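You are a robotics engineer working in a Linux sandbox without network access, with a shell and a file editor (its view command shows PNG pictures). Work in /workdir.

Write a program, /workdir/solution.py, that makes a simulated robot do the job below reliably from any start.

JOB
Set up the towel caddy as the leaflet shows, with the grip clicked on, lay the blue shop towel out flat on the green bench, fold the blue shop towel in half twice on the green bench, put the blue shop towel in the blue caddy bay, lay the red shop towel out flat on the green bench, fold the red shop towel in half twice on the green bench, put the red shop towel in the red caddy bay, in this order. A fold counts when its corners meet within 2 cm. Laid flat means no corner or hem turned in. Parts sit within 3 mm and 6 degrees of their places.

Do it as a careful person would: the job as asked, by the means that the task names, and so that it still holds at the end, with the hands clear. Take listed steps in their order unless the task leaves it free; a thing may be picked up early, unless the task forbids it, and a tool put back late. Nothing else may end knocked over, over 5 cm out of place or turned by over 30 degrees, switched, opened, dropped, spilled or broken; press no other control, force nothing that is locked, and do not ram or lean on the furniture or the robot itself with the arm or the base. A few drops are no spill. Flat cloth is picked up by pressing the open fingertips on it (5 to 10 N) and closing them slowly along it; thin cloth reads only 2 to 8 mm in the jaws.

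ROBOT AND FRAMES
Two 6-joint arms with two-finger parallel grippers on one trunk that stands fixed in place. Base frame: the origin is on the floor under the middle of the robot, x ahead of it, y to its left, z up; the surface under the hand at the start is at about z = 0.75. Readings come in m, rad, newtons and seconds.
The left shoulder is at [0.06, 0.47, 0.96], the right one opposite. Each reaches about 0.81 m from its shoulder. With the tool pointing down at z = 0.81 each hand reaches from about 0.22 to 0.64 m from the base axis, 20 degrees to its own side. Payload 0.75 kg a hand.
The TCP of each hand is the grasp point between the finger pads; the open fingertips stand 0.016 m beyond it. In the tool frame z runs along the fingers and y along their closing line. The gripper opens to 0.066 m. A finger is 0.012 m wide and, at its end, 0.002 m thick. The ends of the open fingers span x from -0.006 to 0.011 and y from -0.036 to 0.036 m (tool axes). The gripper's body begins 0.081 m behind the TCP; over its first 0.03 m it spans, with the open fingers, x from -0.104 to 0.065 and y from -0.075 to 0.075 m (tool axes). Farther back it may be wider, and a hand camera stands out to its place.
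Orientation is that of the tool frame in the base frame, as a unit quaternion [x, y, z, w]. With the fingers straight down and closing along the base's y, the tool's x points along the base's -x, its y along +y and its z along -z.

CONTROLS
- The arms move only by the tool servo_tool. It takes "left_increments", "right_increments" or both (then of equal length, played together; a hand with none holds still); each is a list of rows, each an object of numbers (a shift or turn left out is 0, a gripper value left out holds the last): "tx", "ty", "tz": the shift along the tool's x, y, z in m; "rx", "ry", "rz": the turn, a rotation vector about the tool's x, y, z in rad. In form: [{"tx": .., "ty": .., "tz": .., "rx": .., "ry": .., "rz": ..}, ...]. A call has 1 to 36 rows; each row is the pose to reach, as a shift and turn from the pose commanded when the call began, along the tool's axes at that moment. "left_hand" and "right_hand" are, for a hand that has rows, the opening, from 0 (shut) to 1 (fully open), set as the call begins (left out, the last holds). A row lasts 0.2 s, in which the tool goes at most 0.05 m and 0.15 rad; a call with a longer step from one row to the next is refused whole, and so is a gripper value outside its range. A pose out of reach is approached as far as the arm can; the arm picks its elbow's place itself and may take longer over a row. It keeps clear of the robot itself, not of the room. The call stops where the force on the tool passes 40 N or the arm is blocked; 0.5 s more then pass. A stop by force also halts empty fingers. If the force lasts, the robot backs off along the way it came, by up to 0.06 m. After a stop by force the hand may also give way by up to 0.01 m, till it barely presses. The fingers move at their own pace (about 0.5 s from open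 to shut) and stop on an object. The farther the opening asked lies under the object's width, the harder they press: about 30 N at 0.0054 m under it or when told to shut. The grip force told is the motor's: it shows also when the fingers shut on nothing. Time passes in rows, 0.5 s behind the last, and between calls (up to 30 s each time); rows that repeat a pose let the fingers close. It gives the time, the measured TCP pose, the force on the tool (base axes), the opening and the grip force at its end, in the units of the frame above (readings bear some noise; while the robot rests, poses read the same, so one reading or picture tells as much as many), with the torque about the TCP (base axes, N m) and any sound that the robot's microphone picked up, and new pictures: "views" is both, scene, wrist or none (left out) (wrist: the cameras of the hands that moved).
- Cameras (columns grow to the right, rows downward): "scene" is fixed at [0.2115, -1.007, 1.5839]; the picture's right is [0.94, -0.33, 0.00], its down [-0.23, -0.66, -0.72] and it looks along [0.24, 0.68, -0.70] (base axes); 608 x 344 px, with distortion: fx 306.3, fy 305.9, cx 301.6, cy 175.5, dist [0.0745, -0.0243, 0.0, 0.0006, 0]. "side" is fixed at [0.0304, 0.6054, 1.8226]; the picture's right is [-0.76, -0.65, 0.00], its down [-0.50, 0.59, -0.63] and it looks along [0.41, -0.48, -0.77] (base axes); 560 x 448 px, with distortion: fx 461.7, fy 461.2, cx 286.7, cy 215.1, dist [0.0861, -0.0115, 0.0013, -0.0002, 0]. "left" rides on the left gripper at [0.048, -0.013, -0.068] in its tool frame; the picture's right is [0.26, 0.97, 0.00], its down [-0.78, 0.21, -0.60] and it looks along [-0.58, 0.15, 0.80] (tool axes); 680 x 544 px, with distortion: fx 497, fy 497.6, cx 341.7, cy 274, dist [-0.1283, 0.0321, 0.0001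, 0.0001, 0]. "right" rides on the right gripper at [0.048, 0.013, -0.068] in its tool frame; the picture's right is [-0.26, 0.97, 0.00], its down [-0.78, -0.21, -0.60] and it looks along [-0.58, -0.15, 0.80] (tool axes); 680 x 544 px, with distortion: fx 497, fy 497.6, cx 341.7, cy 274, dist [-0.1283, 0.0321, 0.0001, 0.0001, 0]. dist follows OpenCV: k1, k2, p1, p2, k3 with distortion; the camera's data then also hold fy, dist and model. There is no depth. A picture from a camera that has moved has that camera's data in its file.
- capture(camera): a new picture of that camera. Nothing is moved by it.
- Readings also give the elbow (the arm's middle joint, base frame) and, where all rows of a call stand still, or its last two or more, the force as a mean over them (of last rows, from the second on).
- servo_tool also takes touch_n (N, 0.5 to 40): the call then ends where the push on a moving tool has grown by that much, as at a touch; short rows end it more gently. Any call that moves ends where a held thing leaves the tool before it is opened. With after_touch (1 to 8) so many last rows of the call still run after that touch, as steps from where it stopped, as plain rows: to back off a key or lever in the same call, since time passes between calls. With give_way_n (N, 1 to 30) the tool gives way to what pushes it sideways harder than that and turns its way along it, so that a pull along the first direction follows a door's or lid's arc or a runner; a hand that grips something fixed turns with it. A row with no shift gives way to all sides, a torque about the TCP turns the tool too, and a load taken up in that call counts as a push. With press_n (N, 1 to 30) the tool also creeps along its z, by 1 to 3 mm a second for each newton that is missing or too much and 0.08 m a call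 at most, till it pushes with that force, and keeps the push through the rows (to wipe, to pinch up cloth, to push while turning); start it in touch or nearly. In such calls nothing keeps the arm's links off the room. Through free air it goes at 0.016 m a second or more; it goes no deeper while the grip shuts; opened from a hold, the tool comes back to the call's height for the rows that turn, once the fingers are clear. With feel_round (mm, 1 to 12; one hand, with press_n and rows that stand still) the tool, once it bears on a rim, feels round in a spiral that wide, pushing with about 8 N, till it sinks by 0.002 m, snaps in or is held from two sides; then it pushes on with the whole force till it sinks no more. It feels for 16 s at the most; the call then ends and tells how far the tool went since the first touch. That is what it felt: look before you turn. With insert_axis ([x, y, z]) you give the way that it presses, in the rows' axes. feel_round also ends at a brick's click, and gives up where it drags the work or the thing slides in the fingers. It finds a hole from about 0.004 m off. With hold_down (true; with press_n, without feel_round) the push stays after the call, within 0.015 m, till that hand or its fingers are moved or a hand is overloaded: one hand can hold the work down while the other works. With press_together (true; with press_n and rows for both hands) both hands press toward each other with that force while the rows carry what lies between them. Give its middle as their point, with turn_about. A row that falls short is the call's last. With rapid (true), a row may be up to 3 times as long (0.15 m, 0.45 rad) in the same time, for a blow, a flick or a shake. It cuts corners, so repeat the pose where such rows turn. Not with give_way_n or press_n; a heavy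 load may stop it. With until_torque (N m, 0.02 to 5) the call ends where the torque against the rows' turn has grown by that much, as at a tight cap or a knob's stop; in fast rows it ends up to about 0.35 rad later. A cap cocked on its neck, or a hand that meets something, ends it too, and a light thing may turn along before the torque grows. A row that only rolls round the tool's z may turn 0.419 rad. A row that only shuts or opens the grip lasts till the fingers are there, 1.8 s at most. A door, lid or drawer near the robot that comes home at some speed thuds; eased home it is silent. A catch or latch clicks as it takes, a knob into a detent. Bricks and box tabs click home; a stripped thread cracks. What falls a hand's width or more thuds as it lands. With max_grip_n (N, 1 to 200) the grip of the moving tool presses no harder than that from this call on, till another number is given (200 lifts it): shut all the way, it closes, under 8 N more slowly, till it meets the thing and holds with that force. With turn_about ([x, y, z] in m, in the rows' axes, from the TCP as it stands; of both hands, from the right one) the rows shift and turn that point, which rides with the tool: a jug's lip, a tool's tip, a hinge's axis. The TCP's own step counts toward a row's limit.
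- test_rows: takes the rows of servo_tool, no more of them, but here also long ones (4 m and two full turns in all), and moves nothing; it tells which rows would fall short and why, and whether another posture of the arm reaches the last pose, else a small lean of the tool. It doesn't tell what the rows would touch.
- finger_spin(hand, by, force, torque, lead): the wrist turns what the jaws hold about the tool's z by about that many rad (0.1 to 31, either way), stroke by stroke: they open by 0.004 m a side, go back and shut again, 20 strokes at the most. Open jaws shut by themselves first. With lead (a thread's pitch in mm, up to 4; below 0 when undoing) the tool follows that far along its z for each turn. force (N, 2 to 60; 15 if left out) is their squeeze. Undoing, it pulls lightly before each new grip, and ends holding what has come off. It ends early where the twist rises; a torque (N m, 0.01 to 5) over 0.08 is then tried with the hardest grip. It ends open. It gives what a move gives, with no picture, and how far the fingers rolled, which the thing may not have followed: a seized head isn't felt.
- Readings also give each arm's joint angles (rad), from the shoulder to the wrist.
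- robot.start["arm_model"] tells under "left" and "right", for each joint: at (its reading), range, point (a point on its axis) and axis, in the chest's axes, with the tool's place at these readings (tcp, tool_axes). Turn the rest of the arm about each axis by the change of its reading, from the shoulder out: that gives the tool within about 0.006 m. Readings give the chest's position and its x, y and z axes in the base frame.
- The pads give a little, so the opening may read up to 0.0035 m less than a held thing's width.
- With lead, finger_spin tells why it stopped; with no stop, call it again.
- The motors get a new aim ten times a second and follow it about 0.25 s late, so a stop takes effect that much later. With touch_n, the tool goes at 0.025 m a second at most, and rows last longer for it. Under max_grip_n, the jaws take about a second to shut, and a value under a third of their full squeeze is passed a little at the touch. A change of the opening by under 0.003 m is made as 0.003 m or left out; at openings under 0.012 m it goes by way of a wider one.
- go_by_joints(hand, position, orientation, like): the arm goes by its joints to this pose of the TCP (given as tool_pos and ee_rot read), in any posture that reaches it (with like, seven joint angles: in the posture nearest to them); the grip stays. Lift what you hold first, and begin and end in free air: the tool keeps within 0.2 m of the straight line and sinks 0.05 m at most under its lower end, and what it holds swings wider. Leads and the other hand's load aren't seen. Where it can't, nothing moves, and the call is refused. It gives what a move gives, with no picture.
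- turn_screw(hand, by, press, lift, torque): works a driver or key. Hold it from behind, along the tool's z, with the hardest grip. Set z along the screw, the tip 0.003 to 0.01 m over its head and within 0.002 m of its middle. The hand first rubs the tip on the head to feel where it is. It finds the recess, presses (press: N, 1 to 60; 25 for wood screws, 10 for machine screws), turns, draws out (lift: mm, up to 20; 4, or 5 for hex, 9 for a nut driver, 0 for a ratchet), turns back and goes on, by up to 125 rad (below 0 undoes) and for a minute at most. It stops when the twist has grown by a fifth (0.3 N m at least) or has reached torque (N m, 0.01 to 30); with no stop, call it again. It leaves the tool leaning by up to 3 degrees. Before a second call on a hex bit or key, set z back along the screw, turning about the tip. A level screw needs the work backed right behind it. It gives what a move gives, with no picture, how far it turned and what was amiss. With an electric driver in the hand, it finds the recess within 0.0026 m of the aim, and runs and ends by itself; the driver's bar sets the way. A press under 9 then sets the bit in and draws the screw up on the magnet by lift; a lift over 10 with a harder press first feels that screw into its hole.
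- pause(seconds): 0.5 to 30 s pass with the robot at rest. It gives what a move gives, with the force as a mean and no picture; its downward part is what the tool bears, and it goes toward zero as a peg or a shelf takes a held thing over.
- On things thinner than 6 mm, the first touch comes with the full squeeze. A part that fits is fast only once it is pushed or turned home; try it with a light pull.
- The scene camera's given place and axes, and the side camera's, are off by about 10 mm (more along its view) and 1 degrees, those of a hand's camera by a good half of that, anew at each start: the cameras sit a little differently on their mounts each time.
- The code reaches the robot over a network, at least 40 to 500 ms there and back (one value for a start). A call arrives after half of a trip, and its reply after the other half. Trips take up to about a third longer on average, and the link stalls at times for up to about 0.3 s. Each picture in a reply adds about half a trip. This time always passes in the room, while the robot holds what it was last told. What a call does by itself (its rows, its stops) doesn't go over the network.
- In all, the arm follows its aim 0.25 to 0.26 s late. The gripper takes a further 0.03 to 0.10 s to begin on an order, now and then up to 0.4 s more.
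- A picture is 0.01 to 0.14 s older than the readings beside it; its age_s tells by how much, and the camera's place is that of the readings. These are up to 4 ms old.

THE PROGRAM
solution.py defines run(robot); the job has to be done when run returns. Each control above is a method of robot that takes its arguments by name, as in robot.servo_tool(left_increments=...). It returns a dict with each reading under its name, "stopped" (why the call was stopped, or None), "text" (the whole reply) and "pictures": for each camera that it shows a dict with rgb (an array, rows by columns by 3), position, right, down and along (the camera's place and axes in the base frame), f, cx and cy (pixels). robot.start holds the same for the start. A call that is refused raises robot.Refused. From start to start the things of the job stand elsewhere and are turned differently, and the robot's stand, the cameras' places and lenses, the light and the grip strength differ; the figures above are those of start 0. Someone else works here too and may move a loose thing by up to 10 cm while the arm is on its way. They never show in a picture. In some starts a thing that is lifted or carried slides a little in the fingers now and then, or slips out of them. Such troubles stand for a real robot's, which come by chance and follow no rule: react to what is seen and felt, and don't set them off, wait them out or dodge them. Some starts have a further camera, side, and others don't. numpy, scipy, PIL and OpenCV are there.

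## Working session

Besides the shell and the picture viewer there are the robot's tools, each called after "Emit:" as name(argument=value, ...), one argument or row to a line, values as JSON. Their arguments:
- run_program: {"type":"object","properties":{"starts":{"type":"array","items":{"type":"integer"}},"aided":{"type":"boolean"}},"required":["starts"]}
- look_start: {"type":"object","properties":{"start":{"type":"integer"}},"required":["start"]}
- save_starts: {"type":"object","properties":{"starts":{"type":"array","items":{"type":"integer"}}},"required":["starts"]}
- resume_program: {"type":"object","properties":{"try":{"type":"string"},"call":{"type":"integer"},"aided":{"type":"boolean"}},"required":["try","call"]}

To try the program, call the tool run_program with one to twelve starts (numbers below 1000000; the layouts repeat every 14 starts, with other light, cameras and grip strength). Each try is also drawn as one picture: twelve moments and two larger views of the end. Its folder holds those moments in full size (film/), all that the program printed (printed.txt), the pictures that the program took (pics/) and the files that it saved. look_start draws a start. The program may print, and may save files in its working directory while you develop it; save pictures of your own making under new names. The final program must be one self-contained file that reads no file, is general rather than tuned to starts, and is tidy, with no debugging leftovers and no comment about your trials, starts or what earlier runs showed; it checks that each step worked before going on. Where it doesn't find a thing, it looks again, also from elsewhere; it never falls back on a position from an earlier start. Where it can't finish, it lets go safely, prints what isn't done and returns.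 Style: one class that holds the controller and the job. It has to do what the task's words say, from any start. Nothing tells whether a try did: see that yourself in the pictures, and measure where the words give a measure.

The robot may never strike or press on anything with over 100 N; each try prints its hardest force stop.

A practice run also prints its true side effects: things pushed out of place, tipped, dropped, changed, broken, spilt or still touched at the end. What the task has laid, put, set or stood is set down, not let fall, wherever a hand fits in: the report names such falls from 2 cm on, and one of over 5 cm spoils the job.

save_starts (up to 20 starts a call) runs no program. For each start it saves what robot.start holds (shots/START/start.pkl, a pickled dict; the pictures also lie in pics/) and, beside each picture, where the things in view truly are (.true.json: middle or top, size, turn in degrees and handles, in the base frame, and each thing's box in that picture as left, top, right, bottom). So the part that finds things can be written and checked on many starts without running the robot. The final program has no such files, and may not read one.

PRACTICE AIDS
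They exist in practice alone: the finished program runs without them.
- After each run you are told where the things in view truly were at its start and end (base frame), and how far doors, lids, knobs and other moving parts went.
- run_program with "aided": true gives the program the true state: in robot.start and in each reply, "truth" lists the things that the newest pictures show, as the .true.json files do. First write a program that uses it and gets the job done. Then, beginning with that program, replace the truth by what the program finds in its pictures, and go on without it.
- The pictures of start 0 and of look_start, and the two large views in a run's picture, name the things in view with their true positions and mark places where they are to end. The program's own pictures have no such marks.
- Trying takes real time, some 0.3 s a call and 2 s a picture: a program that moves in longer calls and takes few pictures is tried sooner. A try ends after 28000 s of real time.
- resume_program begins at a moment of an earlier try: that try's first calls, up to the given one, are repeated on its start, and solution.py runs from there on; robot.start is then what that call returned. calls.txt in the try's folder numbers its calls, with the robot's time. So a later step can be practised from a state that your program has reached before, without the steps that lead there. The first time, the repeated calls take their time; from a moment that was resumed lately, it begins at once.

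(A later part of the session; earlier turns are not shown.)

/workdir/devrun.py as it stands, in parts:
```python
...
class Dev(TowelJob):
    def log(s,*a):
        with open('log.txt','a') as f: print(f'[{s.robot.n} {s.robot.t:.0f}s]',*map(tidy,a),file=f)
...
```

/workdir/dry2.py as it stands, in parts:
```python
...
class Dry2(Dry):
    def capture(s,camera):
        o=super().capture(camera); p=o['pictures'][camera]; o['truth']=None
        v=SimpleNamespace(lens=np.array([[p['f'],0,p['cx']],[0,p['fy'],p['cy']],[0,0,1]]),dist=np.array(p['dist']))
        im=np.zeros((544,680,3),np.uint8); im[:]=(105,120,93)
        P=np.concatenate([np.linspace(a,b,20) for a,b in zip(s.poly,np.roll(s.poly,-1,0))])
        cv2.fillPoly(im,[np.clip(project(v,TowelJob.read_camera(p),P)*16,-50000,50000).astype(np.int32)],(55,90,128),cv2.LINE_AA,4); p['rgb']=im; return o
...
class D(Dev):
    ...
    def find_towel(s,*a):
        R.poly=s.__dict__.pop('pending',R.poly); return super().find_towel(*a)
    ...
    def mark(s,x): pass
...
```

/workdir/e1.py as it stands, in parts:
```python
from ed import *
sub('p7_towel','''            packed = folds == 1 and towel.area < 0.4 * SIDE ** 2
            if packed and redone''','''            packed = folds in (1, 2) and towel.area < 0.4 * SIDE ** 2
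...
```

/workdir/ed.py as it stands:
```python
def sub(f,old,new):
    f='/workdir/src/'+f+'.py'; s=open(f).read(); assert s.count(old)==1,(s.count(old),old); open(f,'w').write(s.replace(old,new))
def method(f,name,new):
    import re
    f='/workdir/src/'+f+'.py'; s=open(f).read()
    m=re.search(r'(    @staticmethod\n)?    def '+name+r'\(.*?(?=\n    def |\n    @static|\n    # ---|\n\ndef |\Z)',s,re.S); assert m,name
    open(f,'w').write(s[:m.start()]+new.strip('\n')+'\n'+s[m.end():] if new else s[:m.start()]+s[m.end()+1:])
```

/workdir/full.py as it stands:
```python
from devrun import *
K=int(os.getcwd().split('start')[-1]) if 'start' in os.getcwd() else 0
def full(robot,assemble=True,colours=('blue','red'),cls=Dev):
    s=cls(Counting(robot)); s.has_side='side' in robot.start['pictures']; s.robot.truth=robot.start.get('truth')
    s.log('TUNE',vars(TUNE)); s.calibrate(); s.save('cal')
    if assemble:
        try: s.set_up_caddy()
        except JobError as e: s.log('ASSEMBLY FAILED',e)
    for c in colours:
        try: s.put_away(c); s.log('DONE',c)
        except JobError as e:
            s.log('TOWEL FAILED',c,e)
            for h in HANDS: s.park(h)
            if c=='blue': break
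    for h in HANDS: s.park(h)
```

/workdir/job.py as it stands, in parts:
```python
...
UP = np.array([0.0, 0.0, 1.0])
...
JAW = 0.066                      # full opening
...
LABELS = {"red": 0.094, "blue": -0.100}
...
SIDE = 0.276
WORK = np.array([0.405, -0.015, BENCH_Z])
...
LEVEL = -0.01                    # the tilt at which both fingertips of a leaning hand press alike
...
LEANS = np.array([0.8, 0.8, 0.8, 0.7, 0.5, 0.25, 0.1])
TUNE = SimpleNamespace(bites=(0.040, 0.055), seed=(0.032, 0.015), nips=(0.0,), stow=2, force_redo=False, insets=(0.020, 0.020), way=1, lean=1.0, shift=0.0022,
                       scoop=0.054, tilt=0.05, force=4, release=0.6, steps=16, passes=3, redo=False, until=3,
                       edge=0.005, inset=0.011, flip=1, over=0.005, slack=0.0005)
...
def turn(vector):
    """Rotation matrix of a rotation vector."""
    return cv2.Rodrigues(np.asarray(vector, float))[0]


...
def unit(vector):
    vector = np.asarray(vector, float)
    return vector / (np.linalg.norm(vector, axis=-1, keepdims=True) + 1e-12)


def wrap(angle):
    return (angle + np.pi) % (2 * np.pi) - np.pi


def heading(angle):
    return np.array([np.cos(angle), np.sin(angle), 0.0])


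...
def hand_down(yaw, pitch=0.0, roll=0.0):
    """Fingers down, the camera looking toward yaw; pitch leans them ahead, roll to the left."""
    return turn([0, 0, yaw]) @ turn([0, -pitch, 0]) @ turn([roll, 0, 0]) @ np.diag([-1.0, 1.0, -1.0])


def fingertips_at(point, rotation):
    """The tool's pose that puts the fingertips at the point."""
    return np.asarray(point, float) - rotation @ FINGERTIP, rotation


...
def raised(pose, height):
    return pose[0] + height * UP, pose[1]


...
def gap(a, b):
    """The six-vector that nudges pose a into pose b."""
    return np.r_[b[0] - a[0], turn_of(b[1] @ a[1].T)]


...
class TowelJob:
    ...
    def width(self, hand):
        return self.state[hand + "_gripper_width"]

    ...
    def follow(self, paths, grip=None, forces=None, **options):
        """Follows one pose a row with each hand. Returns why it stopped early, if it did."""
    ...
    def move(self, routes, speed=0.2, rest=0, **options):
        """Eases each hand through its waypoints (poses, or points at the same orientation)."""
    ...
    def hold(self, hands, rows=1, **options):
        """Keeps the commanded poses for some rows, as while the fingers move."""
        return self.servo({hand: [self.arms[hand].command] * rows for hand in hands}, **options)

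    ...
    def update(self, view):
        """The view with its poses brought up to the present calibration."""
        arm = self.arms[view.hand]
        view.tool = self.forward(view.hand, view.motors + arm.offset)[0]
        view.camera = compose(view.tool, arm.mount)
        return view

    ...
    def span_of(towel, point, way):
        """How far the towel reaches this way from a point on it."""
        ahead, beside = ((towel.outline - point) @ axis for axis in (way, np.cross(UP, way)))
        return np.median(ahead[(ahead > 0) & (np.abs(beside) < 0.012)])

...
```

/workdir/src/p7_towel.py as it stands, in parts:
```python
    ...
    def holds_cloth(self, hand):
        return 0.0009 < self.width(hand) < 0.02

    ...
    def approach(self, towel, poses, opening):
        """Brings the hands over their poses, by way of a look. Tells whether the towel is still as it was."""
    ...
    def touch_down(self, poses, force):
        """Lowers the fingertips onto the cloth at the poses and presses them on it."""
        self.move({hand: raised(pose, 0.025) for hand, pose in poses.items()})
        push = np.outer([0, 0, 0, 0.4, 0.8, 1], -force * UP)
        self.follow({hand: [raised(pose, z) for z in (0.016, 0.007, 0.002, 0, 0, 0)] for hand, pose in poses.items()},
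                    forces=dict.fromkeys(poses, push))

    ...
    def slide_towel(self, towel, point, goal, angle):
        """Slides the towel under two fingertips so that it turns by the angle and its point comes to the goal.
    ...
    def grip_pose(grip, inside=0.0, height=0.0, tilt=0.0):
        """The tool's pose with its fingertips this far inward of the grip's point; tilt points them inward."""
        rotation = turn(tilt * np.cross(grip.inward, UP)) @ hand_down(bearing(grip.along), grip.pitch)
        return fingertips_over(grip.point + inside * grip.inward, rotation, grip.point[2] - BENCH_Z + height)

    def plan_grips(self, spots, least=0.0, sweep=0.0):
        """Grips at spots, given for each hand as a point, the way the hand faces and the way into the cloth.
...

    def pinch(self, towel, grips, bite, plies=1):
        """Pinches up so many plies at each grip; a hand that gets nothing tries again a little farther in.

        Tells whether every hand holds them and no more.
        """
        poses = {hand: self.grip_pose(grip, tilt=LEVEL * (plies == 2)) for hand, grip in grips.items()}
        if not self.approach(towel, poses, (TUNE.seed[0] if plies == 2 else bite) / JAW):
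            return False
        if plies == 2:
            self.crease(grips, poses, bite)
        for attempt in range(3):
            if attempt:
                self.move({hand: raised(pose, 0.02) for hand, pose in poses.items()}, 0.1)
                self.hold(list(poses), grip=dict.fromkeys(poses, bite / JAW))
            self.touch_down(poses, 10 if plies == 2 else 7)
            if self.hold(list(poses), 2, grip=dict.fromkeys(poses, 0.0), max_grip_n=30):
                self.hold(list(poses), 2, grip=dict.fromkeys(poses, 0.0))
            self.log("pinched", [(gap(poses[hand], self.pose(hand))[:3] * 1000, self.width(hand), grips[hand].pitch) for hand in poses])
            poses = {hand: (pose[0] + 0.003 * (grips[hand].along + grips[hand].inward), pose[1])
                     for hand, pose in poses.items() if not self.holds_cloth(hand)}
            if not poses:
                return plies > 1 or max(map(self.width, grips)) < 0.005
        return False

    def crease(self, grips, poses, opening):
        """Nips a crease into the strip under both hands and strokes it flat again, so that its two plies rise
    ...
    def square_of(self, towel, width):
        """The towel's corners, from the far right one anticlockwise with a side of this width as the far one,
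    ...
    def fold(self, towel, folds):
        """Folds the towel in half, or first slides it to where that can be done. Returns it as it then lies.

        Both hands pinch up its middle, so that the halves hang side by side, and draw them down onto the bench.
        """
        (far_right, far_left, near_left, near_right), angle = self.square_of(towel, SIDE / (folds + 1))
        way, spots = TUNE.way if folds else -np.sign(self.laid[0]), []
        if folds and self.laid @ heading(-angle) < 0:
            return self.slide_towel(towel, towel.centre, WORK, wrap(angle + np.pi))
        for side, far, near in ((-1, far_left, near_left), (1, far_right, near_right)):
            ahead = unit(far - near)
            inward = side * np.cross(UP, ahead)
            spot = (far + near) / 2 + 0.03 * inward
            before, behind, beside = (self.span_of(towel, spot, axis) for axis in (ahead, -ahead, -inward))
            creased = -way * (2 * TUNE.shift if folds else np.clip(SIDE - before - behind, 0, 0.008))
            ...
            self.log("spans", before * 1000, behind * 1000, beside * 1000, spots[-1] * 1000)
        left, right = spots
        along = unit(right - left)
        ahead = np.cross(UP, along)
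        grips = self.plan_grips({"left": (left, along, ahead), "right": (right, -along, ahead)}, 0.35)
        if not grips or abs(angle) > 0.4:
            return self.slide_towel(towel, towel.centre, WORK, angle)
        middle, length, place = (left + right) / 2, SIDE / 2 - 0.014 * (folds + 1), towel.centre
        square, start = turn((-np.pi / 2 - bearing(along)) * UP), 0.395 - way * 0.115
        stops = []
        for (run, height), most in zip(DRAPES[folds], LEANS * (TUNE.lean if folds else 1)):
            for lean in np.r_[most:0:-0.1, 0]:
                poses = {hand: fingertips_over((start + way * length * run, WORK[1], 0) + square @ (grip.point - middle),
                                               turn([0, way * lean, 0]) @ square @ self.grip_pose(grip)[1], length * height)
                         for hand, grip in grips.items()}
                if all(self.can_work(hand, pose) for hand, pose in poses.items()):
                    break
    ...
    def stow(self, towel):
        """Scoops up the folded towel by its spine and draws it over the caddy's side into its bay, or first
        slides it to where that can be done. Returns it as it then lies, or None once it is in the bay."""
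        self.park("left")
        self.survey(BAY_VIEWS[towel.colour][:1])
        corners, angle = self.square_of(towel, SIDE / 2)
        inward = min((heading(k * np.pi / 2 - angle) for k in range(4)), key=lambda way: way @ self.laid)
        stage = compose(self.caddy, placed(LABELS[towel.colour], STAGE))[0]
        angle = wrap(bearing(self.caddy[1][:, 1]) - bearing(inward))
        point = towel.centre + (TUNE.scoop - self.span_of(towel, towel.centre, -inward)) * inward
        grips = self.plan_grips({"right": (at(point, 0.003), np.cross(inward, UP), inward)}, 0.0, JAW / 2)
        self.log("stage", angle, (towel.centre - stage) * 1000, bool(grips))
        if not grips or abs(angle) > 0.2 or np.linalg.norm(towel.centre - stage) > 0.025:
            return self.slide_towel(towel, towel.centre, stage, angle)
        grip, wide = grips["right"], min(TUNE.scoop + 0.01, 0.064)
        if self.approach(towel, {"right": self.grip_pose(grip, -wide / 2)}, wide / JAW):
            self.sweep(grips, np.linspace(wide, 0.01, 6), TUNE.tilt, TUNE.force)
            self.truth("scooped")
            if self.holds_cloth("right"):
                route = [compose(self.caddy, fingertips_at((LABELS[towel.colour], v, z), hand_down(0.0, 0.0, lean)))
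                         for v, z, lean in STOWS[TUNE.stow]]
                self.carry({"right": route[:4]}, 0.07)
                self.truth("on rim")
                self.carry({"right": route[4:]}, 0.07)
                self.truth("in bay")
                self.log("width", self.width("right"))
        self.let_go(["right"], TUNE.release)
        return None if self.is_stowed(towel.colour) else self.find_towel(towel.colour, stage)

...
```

View /workdir/v/a.png

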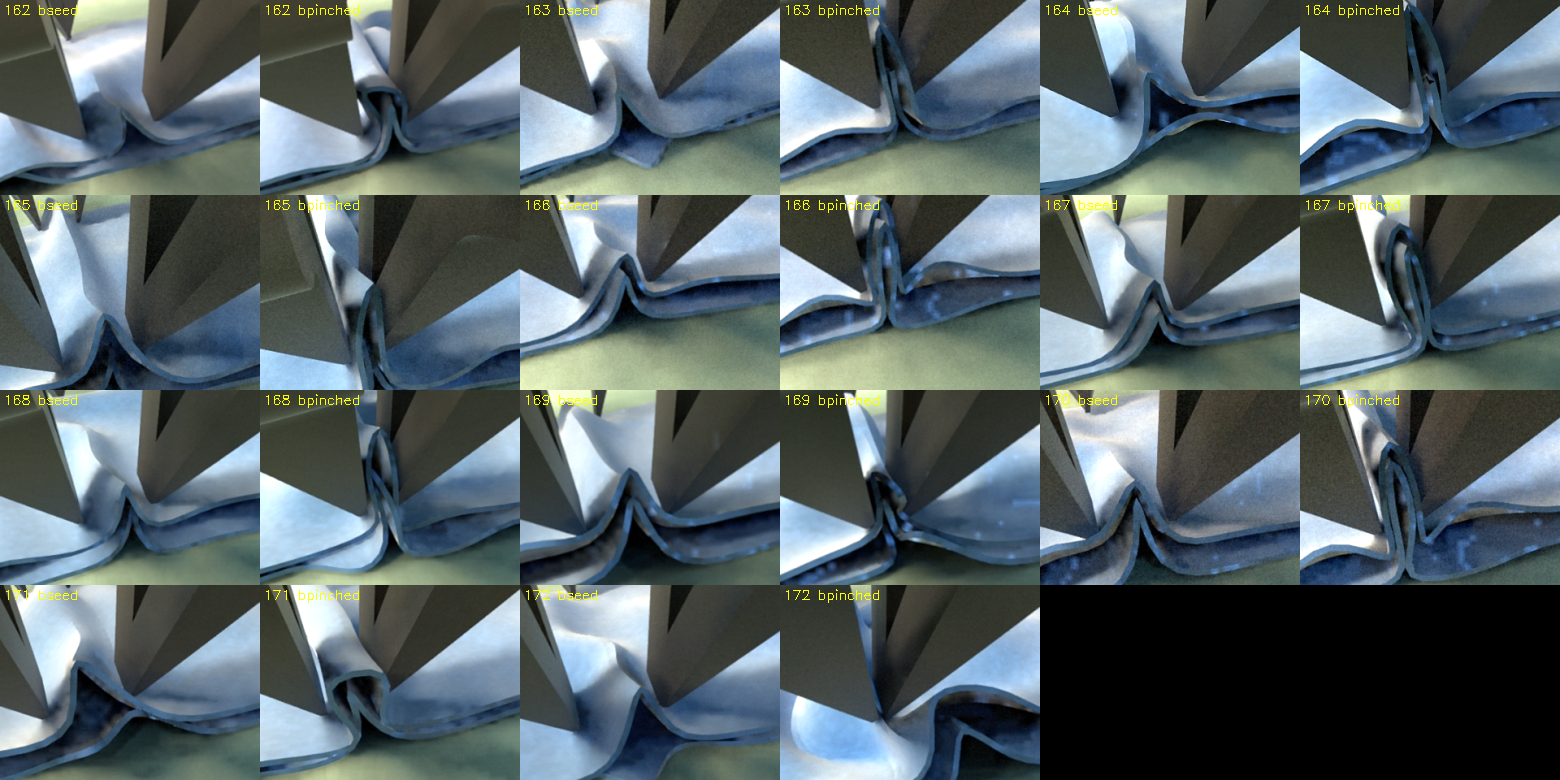

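```bash
cd /workdir && cat exp6.py; cat src/p6_towel_vision.py; for k in 163 166 167 170; do grep -A6 "TRUE hanging" runs/072_start$k/log.txt | grep -E "SEEN|widths" | cut -c1-230; done
```

```text
from full import *
import glob
from dev import loadview
RUN=int(os.path.basename(os.getcwd())[:3]) if os.path.basename(os.getcwd())[:3].isdigit() else 0
class Exp6(Dev):
    style='plain'; squeeze=30
    def snap(s,tag,hands=('right',)):
        for h in hands:
            p=s.robot.capture(camera=h)['pictures'][h]['rgb']; cv2.imwrite(f'w_{s.colour}_{tag}_{h[0]}.png',np.ascontiguousarray(p[::-1,::-1,::-1]))
    def truth(s,tag):
        super().truth(tag)
        if s.second and tag in('pinched','plumb','hanging'): s.snap(tag)
    second=False
    def pinch(s,towel,grips,bite,plies=1):
        s.second=plies==2
        if plies!=2 or s.style=='plain': return super().pinch(towel,grips,bite,plies)
        poses, hands = {hand: s.grip_pose(grip) for hand, grip in grips.items()}, list(grips)
        if not s.approach(towel, poses, s.stages[0][0]/66 if s.style=='two' else bite / JAW): return False
        if s.style=='steps':
            s.touch_down(poses,7); s.snap('66')
            for w in (50,36,24,14):
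                s.hold(hands,2,grip=dict.fromkeys(hands,w/66),max_grip_n=30); s.snap(str(w))
            s.hold(hands,2,grip=dict.fromkeys(hands,0.0))
        if s.style=='zip':
            s.move({'right':raised(poses['right'],.03)},grip={'right':.044/JAW})
            s.touch_down({'left':poses['left']},7); s.hold(['left'],2,grip={'left':0.0},max_grip_n=30); s.snap('zip'); Dev.truth(s,'zipped')
            s.touch_down({'right':poses['right']},7); s.snap('44'); s.hold(['right'],2,grip={'right':0.0},max_grip_n=30)
        if s.style=='two':
            for k,(w0,w1,F) in enumerate(s.stages):
                if k:
                    s.follow({h:[raised(poses[h],z) for z in (0,.002,.004)] for h in hands})
                    s.hold(hands,2,grip=dict.fromkeys(hands,w0/66))
                    s.follow({h:[raised(poses[h],z) for z in (.002,0,0,0)] for h in hands},forces=dict.fromkeys(hands,np.outer([0,.4,.8,1],-F*UP)))
                else: s.touch_down(poses,F)
                s.snap(f'a{k}'); s.hold(hands,2,grip=dict.fromkeys(hands,w1/66),max_grip_n=s.squeeze)
                if k<len(s.stages)-1: s.snap(f'b{k}'); Dev.truth(s,'gathered')
        s.log("pinched", [(gap(poses[hand], s.pose(hand))[:3] * 1000, s.width(hand), grips[hand].pitch) for hand in grips])
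        return all(map(s.holds_cloth,hands))
def one(robot,colour,cls=Exp6,**kw):
    s=cls(Counting(robot)); s.has_side='side' in robot.start['pictures']; s.robot.truth=robot.start.get('truth')
    vars(TUNE).update(dict(passes=2,steps=10,until=2,colour=colour),**kw); s.style=kw.get('style','plain'); s.stages=kw.get('stages')
    s.log('TUNE',vars(TUNE)); s.calibrate()
    if colour=='red':
        b=s.find_towel('blue'); s.slide_towel(b,b.centre,at((.30,.40),0),0.0)
    s.put_away(colour)

def again(robot,f,**kw):
    s=Exp6.load(robot,'/workdir/runs/'+f+'.pkl'); s.has_side=any('side' in x for x in os.listdir('/workdir/runs/'+f.split('/')[0]+'/pics'))
    vars(s).update(kw); s.log('TUNE',dict(vars(TUNE),**kw)); c=s.colour
    t=s.outline_towel(c,[loadview(x)[0] for x in sorted(glob.glob('/workdir/runs/'+f.split('/')[0]+'/views/*.pkl')) if int(x[-7:-4])<=s.robot.n][-3:],WORK); s.robot.truth=robot.start.get('truth'); s.seen(t,[]) if 0 else s.log('SEEN','TRUE',(np.array(s.true(c+' shop towel')['own_corners'])*1000-[0,0,750]).round().astype(int)); s.log('STATE',c,1); t=s.fold(t,1); s.log('STATE',c,s.folds_of(t)); return s

    # ---------------------------------------------------------------- seeing a towel

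    def views_of(self, place, distance=0.42):
        """Views of a place on the bench from three sides; away from the middle, all by the nearer hand."""
        views = []
        for hand, slant in TOWEL_VIEWS:
            hand = hand if abs(place[1] - WORK[1]) < 0.13 else HANDS[int(place[1] < 0)]
            self.park(HANDS[hand == "left"])
            pose = self.vantage(hand, at(place, 0), distance, slant)
            if pose is not None and self.try_jump(hand, pose):
                if self.width(hand) < 0.06:
                    self.hold([hand], grip={hand: 1.0})
                views.append(self.look(hand))
        return views

    @staticmethod
    def votes_for(colour, view, points):
        """1 where the view shows cloth at the points, -1 where it shows the ground, else 0."""
        pixels = pixels_of(view, points)
        seen, cloth, green, wood = (sample(view.masks[kind], pixels) for kind in ("seen", colour, "green", "wood"))
        return cv2.GaussianBlur(seen * (cloth - np.maximum(green, wood) * (1 - cloth)), (0, 0), 0.8)

    def outline_towel(self, colour, views, place, height=0.001):
        """The towel's footprint and its outline, anticlockwise in steps of a millimetre. None if there is none.

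        A raised edge lies elsewhere in each view, a flat one doesn't; blur is that spread, in mm.
        """
        points = grid(np.subtract(place[:2], 0.3), np.add(place[:2], 0.3), 0.001, height)
        votes = np.array([self.votes_for(colour, view, points) for view in views])
        outer = (votes.max(0) > 0.3) & (points[..., 0] < 0.82) & (points[..., 1] < 0.53)
        inner = outer & (votes.min(0) > -0.3)
        most = cv2.morphologyEx((outer & (votes.mean(0) > 0.05)).astype(np.uint8), cv2.MORPH_OPEN, np.ones((3, 3)))
        contour = largest_contour(most)
        if cv2.contourArea(contour) < 8000:
            return None
        hidden = ndimage.binary_dilation(~np.any([sample(view.masks["seen"], pixels_of(view, points)) > 0.5
                                                  for view in views], 0), iterations=2)
        hidden &= cv2.fillConvexPoly(np.zeros_like(most), cv2.convexHull(contour), 1) > 0
        contour, inner, outer = largest_contour(most | hidden), inner | hidden, outer | hidden
        most = cv2.drawContours(np.zeros_like(most), [contour], 0, 1, -1) > 0
        ring = ndimage.gaussian_filter1d(contour[:, 0, ::-1].astype(float), 1.2, axis=0, mode="wrap")
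        lengths = np.r_[0, np.cumsum(np.linalg.norm(np.diff(ring, axis=0, append=ring[:1]), axis=1))]
        ring = np.transpose([np.interp(np.arange(lengths[-1] - 0.5), lengths[:-1], x, period=lengths[-1])
                             for x in ring.T])
        outward = unit(np.roll(ring, -4, 0) - np.roll(ring, 4, 0))[:, ::-1] * [1, -1]
        blur = sum(ndimage.map_coordinates((outer & ~inner).astype(np.float32), (ring + k * outward).T, order=1)
                   for k in range(-7, 8))
        outline = at(points[0, 0], 0) + 0.001 * np.c_[ring + 0.5 * outward, np.zeros(len(ring))]
        return SimpleNamespace(colour=colour, points=points, inner=inner & most, outer=outer, outline=outline,
                               ground=votes.min(0) < -0.5, blur=blur, area=most.sum() * 1e-6, centre=at(points[most].mean(0), 0))

    def find_towel(self, colour, guess=None):
        """Looks for the towel, first where it is expected."""
        for place in ([] if guess is None else [guess]) + TOWEL_PLACES:
            for _ in range(3):
                views = self.views_of(place)
                towel = self.outline_towel(colour, views, place) if views else None
                if not towel:
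                    break
                if np.linalg.norm(towel.centre[:2] - place[:2]) < 0.06 + max(0.0, 0.05 - towel.area):
                    return self.seen(towel, views)
                place = towel.centre
        raise JobError(f"the {colour} towel is not to be seen")

    def unmoved(self, towel, view, point):
        """Whether the view shows the towel round this point as it was mapped."""
        near = np.linalg.norm(towel.points[..., :2] - point[:2], axis=2) < 0.045
        votes = self.votes_for(towel.colour, view, towel.points)
        cloth = votes[near & ndimage.binary_erosion(towel.inner, iterations=4)]
        ground = votes[near & ~ndimage.binary_dilation(towel.outer, iterations=4)]
        self.log("unmoved", len(cloth), (cloth < -0.5).mean(), len(ground), (ground > 0.5).mean() if len(ground) else 0)
        return (cloth < -0.5).sum() <= 0.12 * len(cloth) and (ground > 0.5).sum() <= 0.35 * len(ground) + 150

    @staticmethod
    def corners_of(towel, indices=None):
        """The outline's corners, or these points of it: their legs, and how unlike a flat corner of cloth they are."""
        def shifted(steps):
            return np.roll(towel.outline, -steps, 0)

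        def covered(k, side, leg):
            """How far the outline leaves this leg outward, as it does where the leg runs under another layer."""
            run = towel.outline[(k + side * np.arange(15, 76)) % len(towel.blur)]
            return ((run - run[0]) @ np.cross(leg, side * UP)).max()

        ahead, behind = unit(shifted(22) - shifted(5)), unit(shifted(-22) - shifted(-5))
        sine = np.cross(ahead, behind)[:, 2]
        angle = np.arctan2(sine, (ahead * behind).sum(1)) % (2 * np.pi)
        tips = shifted(5) + ahead * (np.cross(shifted(-5) - shifted(5), behind)[:, 2] / np.maximum(sine, 0.3))[:, None]
        blunt = np.linalg.norm(tips - towel.outline, axis=1)
        tip_blur, leg_blur = (ndimage.uniform_filter1d(towel.blur, size, mode="wrap") for size in (13, 45))
        doubt = np.abs(angle - np.pi / 2) / 0.45 + np.maximum(blunt - 0.002, 0) / 0.003 + tip_blur / 4 + leg_blur / 4
        if indices is None:
            indices = sorted(np.flatnonzero(doubt == ndimage.minimum_filter1d(doubt, 61, mode="wrap")), key=doubt.item)
        return [SimpleNamespace(index=k, point=towel.outline[k], legs={1: ahead[k], -1: behind[k]}, doubt=doubt[k],
                                inward=unit(ahead[k] + behind[k]),
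                                covered={1: covered(k, 1, ahead[k]), -1: covered(k, -1, behind[k])}) for k in indices]

    @staticmethod
    def side_of(towel, start, end):
        """The outline from one of its points to another: its points, span, length and blur, and how it bulges."""
        indices = (start + np.arange((end - start) % len(towel.blur) + 1)) % len(towel.blur)
        points = towel.outline[indices]
        outward = np.cross(unit(points[-1] - points[0]), UP)
        return SimpleNamespace(points=points, span=np.linalg.norm(points[-1] - points[0]), length=0.001 * len(indices),
                               blur=towel.blur[indices].mean(), outward=outward, bulge=(points - points[0]) @ outward)

    def quad_of(self, towel):
        """The towel as a four-sided figure, anticlockwise: the corners where its sides would meet, how far the
        cloth falls short of each, and each side's span and bend."""
        angle = np.radians(cv2.minAreaRect(towel.outline[:, :2].astype(np.float32))[2])
        tips = [int(np.argmax(towel.outline @ heading(angle + (k + 0.5) * np.pi / 2))) for k in range(4)]
        normals, offsets, bends = [], [], []
        for k in range(4):
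            points = self.side_of(towel, tips[k], tips[k - 3]).points[:, :2]
            first, second = (np.median(points[int(a * len(points)):int(b * len(points)) + 1], 0)
                             for a, b in ((0.08, 0.4), (0.6, 0.92)))
            across = angle + (k + 1) * np.pi / 2
            normals.append(heading(across + np.clip(wrap(bearing(second - first) - np.pi / 2 - across), -0.5, 0.5))[:2])
            offsets.append(normals[k] @ (first + second) / 2)
            bends.append(np.percentile(np.abs(points @ normals[k] - offsets[k]), 90))
        corners = np.array([at(np.linalg.solve([normals[k - 1], normals[k]], [offsets[k - 1], offsets[k]]), 0)
                            for k in range(4)])
        inward = unit(towel.centre - corners)
        curls = np.array([((towel.outline - corner) @ way).min() for corner, way in zip(corners, inward)])
        return SimpleNamespace(corners=corners, curls=curls, bends=np.array(bends),
                               sides=np.linalg.norm(np.roll(corners, -1, 0) - corners, axis=1))

    @staticmethod
    def span_of(towel, point, way):
        """How far the towel reaches this way from a point on it."""
        ahead, beside = ((towel.outline - point) @ axis for axis in (way, np.cross(UP, way)))
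        return np.median(ahead[(ahead > 0) & (np.abs(beside) < 0.012)])

    def folds_of(self, towel):
        """How often the towel is neatly folded in half, as far as its outline tells. None if it lies otherwise."""
        quad = self.quad_of(towel)
        if quad.sides.min() > SIDE - 0.03 and towel.area > 0.895 * SIDE ** 2 and quad.bends.max() < 0.0125:
            return 0
        for folds, width in ((1, SIDE), (2, SIDE / 2)):
            if np.abs(np.sort(quad.sides) - [SIDE / 2 - 0.01, SIDE / 2 - 0.005, width, width]).max() < 0.022:
                return folds
        return None
[370 597s] widths [0.0029, 0.0037]
[381 616s] SEEN blue area 0.254 sides [144, 140, 134, 142] curl [8, 3, 4, 5] bend [2, 1, 2, 3] TRUE [[[400, -68, 1], [404, -79, 1], [405, -75, 4], [414, -77, 1]], 0.27, 0.768, 'maxd', 17]
[652 1049s] widths [0.0033, 0.0044]
[663 1068s] SEEN red area 0.252 sides [142, 137, 141, 134] curl [3, 3, 4, 5] bend [1, 1, 3, 1] TRUE [[[412, -73, 2], [411, -71, 3], [412, -72, 14], [414, -76, 1]], 0.25, 0.772, 'maxd', 14]
[379 674s] widths [0.0034, 0.0042]
[390 695s] SEEN blue area 0.253 sides [140, 139, 138, 141] curl [4, 2, 3, 3] bend [1, 1, 1, 1] TRUE [[[410, -81, 2], [408, -79, 3], [409, -80, 10], [415, -81, 1]], 0.26, 0.765, 'maxd', 11]
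[369 561s] widths [0.0031, 0.0044]
[380 579s] SEEN blue area 0.246 sides [140, 138, 135, 136] curl [3, 2, 3, 7] bend [1, 1, 2, 5] TRUE [[[413, -76, 2], [410, -73, 3], [410, -72, 11], [418, -77, 1]], 0.26, 0.772, 'maxd', 14]
[653 1005s] widths [0.0034, 0.002]
[664 1023s] SEEN red area 0.264 sides [141, 143, 144, 140] curl [3, 5, 6, 5] bend [2, 1, 2, 1] TRUE [[[425, -95, 1], [417, -92, 1], [425, -95, 15], [436, -98, 4]], 0.26, 0.772, 'maxd', 20]
[375 549s] widths [0.0038, 0.0046]
[386 567s] SEEN blue area 0.252 sides [139, 141, 137, 137] curl [2, 3, 4, 2] bend [1, 1, 1, 1] TRUE [[[412, -80, 2], [411, -78, 4], [414, -72, 6], [417, -80, 1]], 0.26, 0.764, 'maxd', 10]
[675 980s] widths [0.0032, 0.0038]
[686 998s] SEEN red area 0.254 sides [145, 137, 137, 138] curl [4, 4, 3, 2] bend [1, 2, 2, 2] TRUE [[[412, -72, 1], [411, -68, 2], [411, -68, 12], [424, -76, 1]], 0.26, 0.771, 'maxd', 19]
```

```bash
cd /workdir && cp -r src src_074 && cat > e2.py <<'E'
from ed import *
method('p7_towel','pinch','''    def pinch(self, towel, grips, bite, plies=1):
        """Pinches up so many plies at each grip; a hand that gets nothing tries again a little farther in.

        Tells whether every hand holds them and no more.
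        """
        poses = {hand: self.grip_pose(grip, tilt=LEVEL * (plies == 2)) for hand, grip in grips.items()}
        if not self.approach(towel, poses, bite / JAW):
            return False
        for attempt in range(3):
            if attempt:
                self.move({hand: raised(pose, 0.02) for hand, pose in poses.items()}, 0.1)
                self.hold(list(poses), grip=dict.fromkeys(poses, bite / JAW))
            self.touch_down(poses, 10 if plies == 2 else 7)
            self.mark("down")
            if self.hold(list(poses), 2, grip=dict.fromkeys(poses, 0.0), max_grip_n=30):
                self.hold(list(poses), 2, grip=dict.fromkeys(poses, 0.0))
            self.log("pinched", [(gap(poses[hand], self.pose(hand))[:3] * 1000, self.width(hand), grips[hand].pitch) for hand in poses])
            poses = {hand: (pose[0] + 0.003 * (grips[hand].along + grips[hand].inward), pose[1])
                     for hand, pose in poses.items() if not self.holds_cloth(hand)}
            if not poses:
                return plies > 1 or max(map(self.width, grips)) < 0.005
        return False
''')
method('p7_towel','crease','''    def crease(self, towel, grips):
        """Nips a crease across the strip, step by step from its spine to its hems, so that both plies rise as one.

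        Returns it as it then lies.
        """
        spine, hem = grips["left"], grips["right"]
        plans = [self.plan_grips({"right": (point, hem.along, hem.inward)}, 0.3)
                 for point in np.linspace(spine.point, hem.point, TUNE.nips)]
        poses = [self.grip_pose(plan["right"], tilt=LEVEL) for plan in plans if plan]
        wide, narrow = np.array(TUNE.seed) / JAW
        if self.approach(towel, {"right": poses[0]}, wide):
            for pose in poses:
                self.touch_down({"right": pose}, TUNE.nip)
                self.hold(["right"], 2, grip={"right": narrow}, max_grip_n=30)
                if pose is poses[-1]: self.mark("seed")
                if not narrow:
                    self.follow({"right": [raised(pose, z) for z in (0, 0.002, 0.003)]})
                    self.hold(["right"], 1, grip={"right": 0.25})
                self.follow({"right": [raised(pose, z) for z in (0.003 * (not narrow), 0.003, 0.008, 0.016, 0.02)]})
                self.hold(["right"], grip={"right": wide})
            self.move({"right": raised(poses[-1], 0.08)}, grip={"right": 1.0})
        return self.find_towel(towel.colour, towel.centre)

    def grips_across(self, towel, folds, way):
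        """Grips for both hands on the line that halves the towel, or None."""
        (far_right, far_left, near_left, near_right), _ = self.square_of(towel, SIDE / (folds + 1))
        spots = []
        for side, far, near in ((-1, far_left, near_left), (1, far_right, near_right)):
            ahead = unit(far - near)
            inward = side * np.cross(UP, ahead)
            spot = (far + near) / 2 + 0.03 * inward
            before, behind, beside = (self.span_of(towel, spot, axis) for axis in (ahead, -ahead, -inward))
            creased = -way * (2 * TUNE.shift if folds else np.clip(SIDE - before - behind, 0, 0.008))
            spots.append(spot + (before - behind + creased) / 2 * ahead + (TUNE.insets[folds] - beside) * inward)
            self.log("spans", before * 1000, behind * 1000, beside * 1000, spots[-1] * 1000)
        left, right = spots
        along = unit(right - left)
        ahead = np.cross(UP, along)
        return self.plan_grips({"left": (left, along, ahead), "right": (right, -along, ahead)}, 0.35)
''')
s=open('src/p7_towel.py').read()
a=s.index('        (far_right, far_left, near_left, near_right), angle = self.square_of(towel, SIDE / (folds + 1))\n        way, spots'); b=s.index('        square, start = turn(')
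s=s[:a]+'''        angle, way = self.square_of(towel, SIDE / (folds + 1))[1], 1 if folds else -np.sign(self.laid[0])
        if folds and self.laid @ heading(-angle) < 0:
            return self.slide_towel(towel, towel.centre, WORK, wrap(angle + np.pi))
        grips = self.grips_across(towel, folds, way)
        if not grips or abs(angle) > 0.4:
            return self.slide_towel(towel, towel.centre, WORK, angle)
        if folds:
            towel = self.crease(towel, grips)
            grips = self.grips_across(towel, folds, way)
            if not grips:
                return towel
        middle, along = (grips["left"].point + grips["right"].point) / 2, grips["left"].along
        length, place = SIDE / 2 - 0.014 * (folds + 1), towel.centre
'''+s[b:]
open('src/p7_towel.py','w').write(s)
sub('p7_towel','''point = towel.centre + (TUNE.scoop - self.span_of(towel, towel.centre, -inward)) * inward''','''point = towel.centre - TUNE.aside * np.cross(inward, UP)
        point += (TUNE.scoop - self.span_of(towel, point, -inward)) * inward''')
sub('p7_towel','fingertips_at((LABELS[towel.colour], v, z), hand_down(0.0, 0.0, lean))','fingertips_at((LABELS[towel.colour] - TUNE.aside, v, z), hand_down(0.0, 0.0, lean))')
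sub('p0_head','seed=(0.032, 0.015), nips=(0.0,), stow=2,','seed=(0.035, 0.016), nips=5, nip=12, aside=0.0, stow=1,')
sub('p0_head','shift=0.0022','shift=0.0')
E
PYTHONPATH=. python3 e2.py && python3 build.py && cat dry2.py full.py && python3 dry2.py "TUNE.aside=0.022" | tail -20
```

```text
"""kinematic dry run of the cloth code with a drawn towel"""
import sys,os,pickle,json,shutil; sys.path.insert(0,'/workdir')
src=open('/workdir/dry.py').read().split("shutil.rmtree")[0]; ARGS=sys.argv[1:]; sys.argv=sys.argv[:1]; exec(src)
from devrun import *
for a in ARGS: exec(a)
class Dry2(Dry):
    def capture(s,camera):
        o=super().capture(camera); p=o['pictures'][camera]; o['truth']=None
        v=SimpleNamespace(lens=np.array([[p['f'],0,p['cx']],[0,p['fy'],p['cy']],[0,0,1]]),dist=np.array(p['dist']))
        im=np.zeros((544,680,3),np.uint8); im[:]=(105,120,93)
        P=np.concatenate([np.linspace(a,b,20) for a,b in zip(s.poly,np.roll(s.poly,-1,0))])
        cv2.fillPoly(im,[np.clip(project(v,TowelJob.read_camera(p),P)*16,-50000,50000).astype(np.int32)],(55,90,128),cv2.LINE_AA,4); p['rgb']=im; return o
def sq(x0,x1,y0,y1): return np.array([[x1,y0,.751],[x1,y1,.751],[x0,y1,.751],[x0,y0,.751]])
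class D(Dev):
    def truth(s,tag):
        if tag=='hanging':
            w=np.ptp(R.poly[:,1])/2; s.pending=sq(.37,.50,-.015-w,-.015+w) if w<.1 else sq(.27,.40,-.015-w,-.015+w)
        if tag=='in bay': R.poly=(sq(-.17,-.03,-.07,.07)-[0,0,.75])@s.caddy[1].T+s.caddy[0]
    def slide_towel(s,T,p,g,a):
        s.pending=(R.poly-p)@turn(a*UP).T+g; return super().slide_towel(T,p,g,a)
    def find_towel(s,*a):
        R.poly=s.__dict__.pop('pending',R.poly); return super().find_towel(*a)
    def lay_out(s,h,w):
        super().lay_out(h,w); R.poly=sq(.29,.56,-.152,.122) if len(h)==2 else np.array([[.54,0,.751],[.3,.08,.751],[.2,-.02,.751],[.3,-.08,.751]])
    def mark(s,x): pass
    def survey(s,P): return [s.view_caddy(*p) or print('NO VIEW',p) for p in P]
    def track_caddy(s,v): return True
shutil.rmtree('/tmp/dry',ignore_errors=True); os.makedirs('/tmp/dry'); os.chdir('/tmp/dry')
for poly in ([[.38,.222],[.33,.25],[.31,.33],[.265,.32],[.27,.19],[.245,.17],[.245,.111],[.3,.111],[.35,.16]],):
    R=Dry2(); R.poly=np.c_[poly,np.full(len(poly),.751)]; s=D(Counting(R))
    for a in s.arms.values(): a.gains=np.ones(3,np.float32)
    try:
        s.caddy=(at((.417,-.388),0),turn([0,0,.07])); s.put_away('blue')
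    except Exception: s.log(traceback.format_exc())
print(''.join(l[:200].rstrip()+'\n' for l in open('log.txt') if 'MISS' not in l and 'unmoved' not in l and '~^' not in l))
from devrun import *
K=int(os.getcwd().split('start')[-1]) if 'start' in os.getcwd() else 0
def full(robot,assemble=True,colours=('blue','red'),cls=Dev):
    s=cls(Counting(robot)); s.has_side='side' in robot.start['pictures']; s.robot.truth=robot.start.get('truth')
    s.log('TUNE',vars(TUNE)); s.calibrate(); s.save('cal')
    if assemble:
        try: s.set_up_caddy()
        except JobError as e: s.log('ASSEMBLY FAILED',e)
    for c in colours:
        try: s.put_away(c); s.log('DONE',c)
        except JobError as e:
            s.log('TOWEL FAILED',c,e)
            for h in HANDS: s.park(h)
            if c=='blue': break
    for h in HANDS: s.park(h)
[190 247s] SEEN blue area 0.472 sides [275, 131, 275, 131] curl [1, 1, 1, 1] bend [1, 0, 0, 0] TRUE [[[320, 310, 1], [263, 245, 1], [245, 111, 1], [380, 222, 1]], 0.24, 0.808, 'maxd', 213]
[190 247s] STATE blue 1
[190 247s] spans 137.5 137.5 30.0 [404.9, 30.6, 750.0]
[190 247s] spans 137.5 137.5 30.0 [404.9, -60.4, 750.0]
[227 299s] SEEN blue area 0.473 sides [275, 131, 275, 131] curl [1, 1, 1, 1] bend [0, 0, 0, 0] TRUE [[[320, 310, 1], [263, 245, 1], [245, 111, 1], [380, 222, 1]], 0.24, 0.808, 'maxd', 213]
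[227 299s] spans 137.5 137.5 30.0 [404.9, 30.5, 750.0]
[227 299s] spans 137.5 137.5 30.0 [404.9, -60.5, 750.0]
[235 309s] pinched [[[-6.2, 5.8, -20.6], 0.002, 0.55], [[-5.7, -5.2, -19.3], 0.002, 0.6]]
[240 320s] widths [0.002, 0.002]
[251 335s] SEEN blue area 0.225 sides [131, 131, 131, 131] curl [1, 1, 2, 1] bend [0, 0, 0, 0] TRUE [[[320, 310, 1], [263, 245, 1], [245, 111, 1], [380, 222, 1]], 0.24, 0.808, 'maxd', 213]
[251 335s] STATE blue 2
[254 339s] stage -1.5 [133.5, 155.6, 0.0] True
[259 344s] slide right 13 -86.0 0.0 -0.00175
[267 356s] SEEN blue area 0.224 sides [130, 130, 132, 132] curl [1, 1, 1, 3] bend [0, 1, 1, 1] TRUE [[[320, 310, 1], [263, 245, 1], [245, 111, 1], [380, 222, 1]], 0.24, 0.808, 'maxd', 213]
[267 356s] STATE blue 2
[269 358s] stage 0.00091 [-0.00486, -0.0141, 0.0] True
[280 371s] swept [[[4.8, 7.0, 11.3], 0.002]]
[282 377s] width 0.002
[289 386s] SEEN blue area 0.244 sides [136, 137, 136, 136] curl [1, 2, 2, 2] bend [1, 0, 1, 1] TRUE [[[320, 310, 1], [263, 245, 1], [245, 111, 1], [380, 222, 1]], 0.24, 0.808, 'maxd', 213]
```

```bash
cd /workdir && cat > exp9.py <<'E'
from exp6 import *
class Exp9(Dev):
    variants=None
    def snap(s,tag):
        p=s.robot.capture(camera='right')['pictures']['right']['rgb']; cv2.imwrite(f'w_{s.colour}_{s.colour[0]}{tag}_r.png',np.ascontiguousarray(p[::-1,::-1,::-1]))
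    second=False
    def pinch(s,towel,grips,bite,plies=1):
        s.second=plies==2; return super().pinch(towel,grips,bite,plies)
    def mark(s,part):
        if isinstance(part,str) and part in ('seed','down'):
            if part=='seed' or s.second: s.snap(part)
        else: super().mark(part)
    def truth(s,tag):
        if tag=='hanging' or tag in ('pinched','plumb') and not s.second: return
        if tag=='pinched': s.snap(tag)
        else: super().truth(tag)
    def put_away(s,c):
        v=s.variants(c); vars(TUNE).update(v); s.log('VARIANT',c,v); return super().put_away(c)
E
cat > solution.py <<'E'
import sys; sys.path.insert(0,'/workdir')
from exp9 import *
def variants(s,c):
    return dict(nips=5 if K%2 else 4,seed=(.035,.016) if K%2 else (.033,0.0),aside=.022*(K//2%2))
Exp9.variants=variants
@guarded
def run(robot): full(robot,cls=Exp9,colours=('blue',))
E
```

```text
(no output)
```

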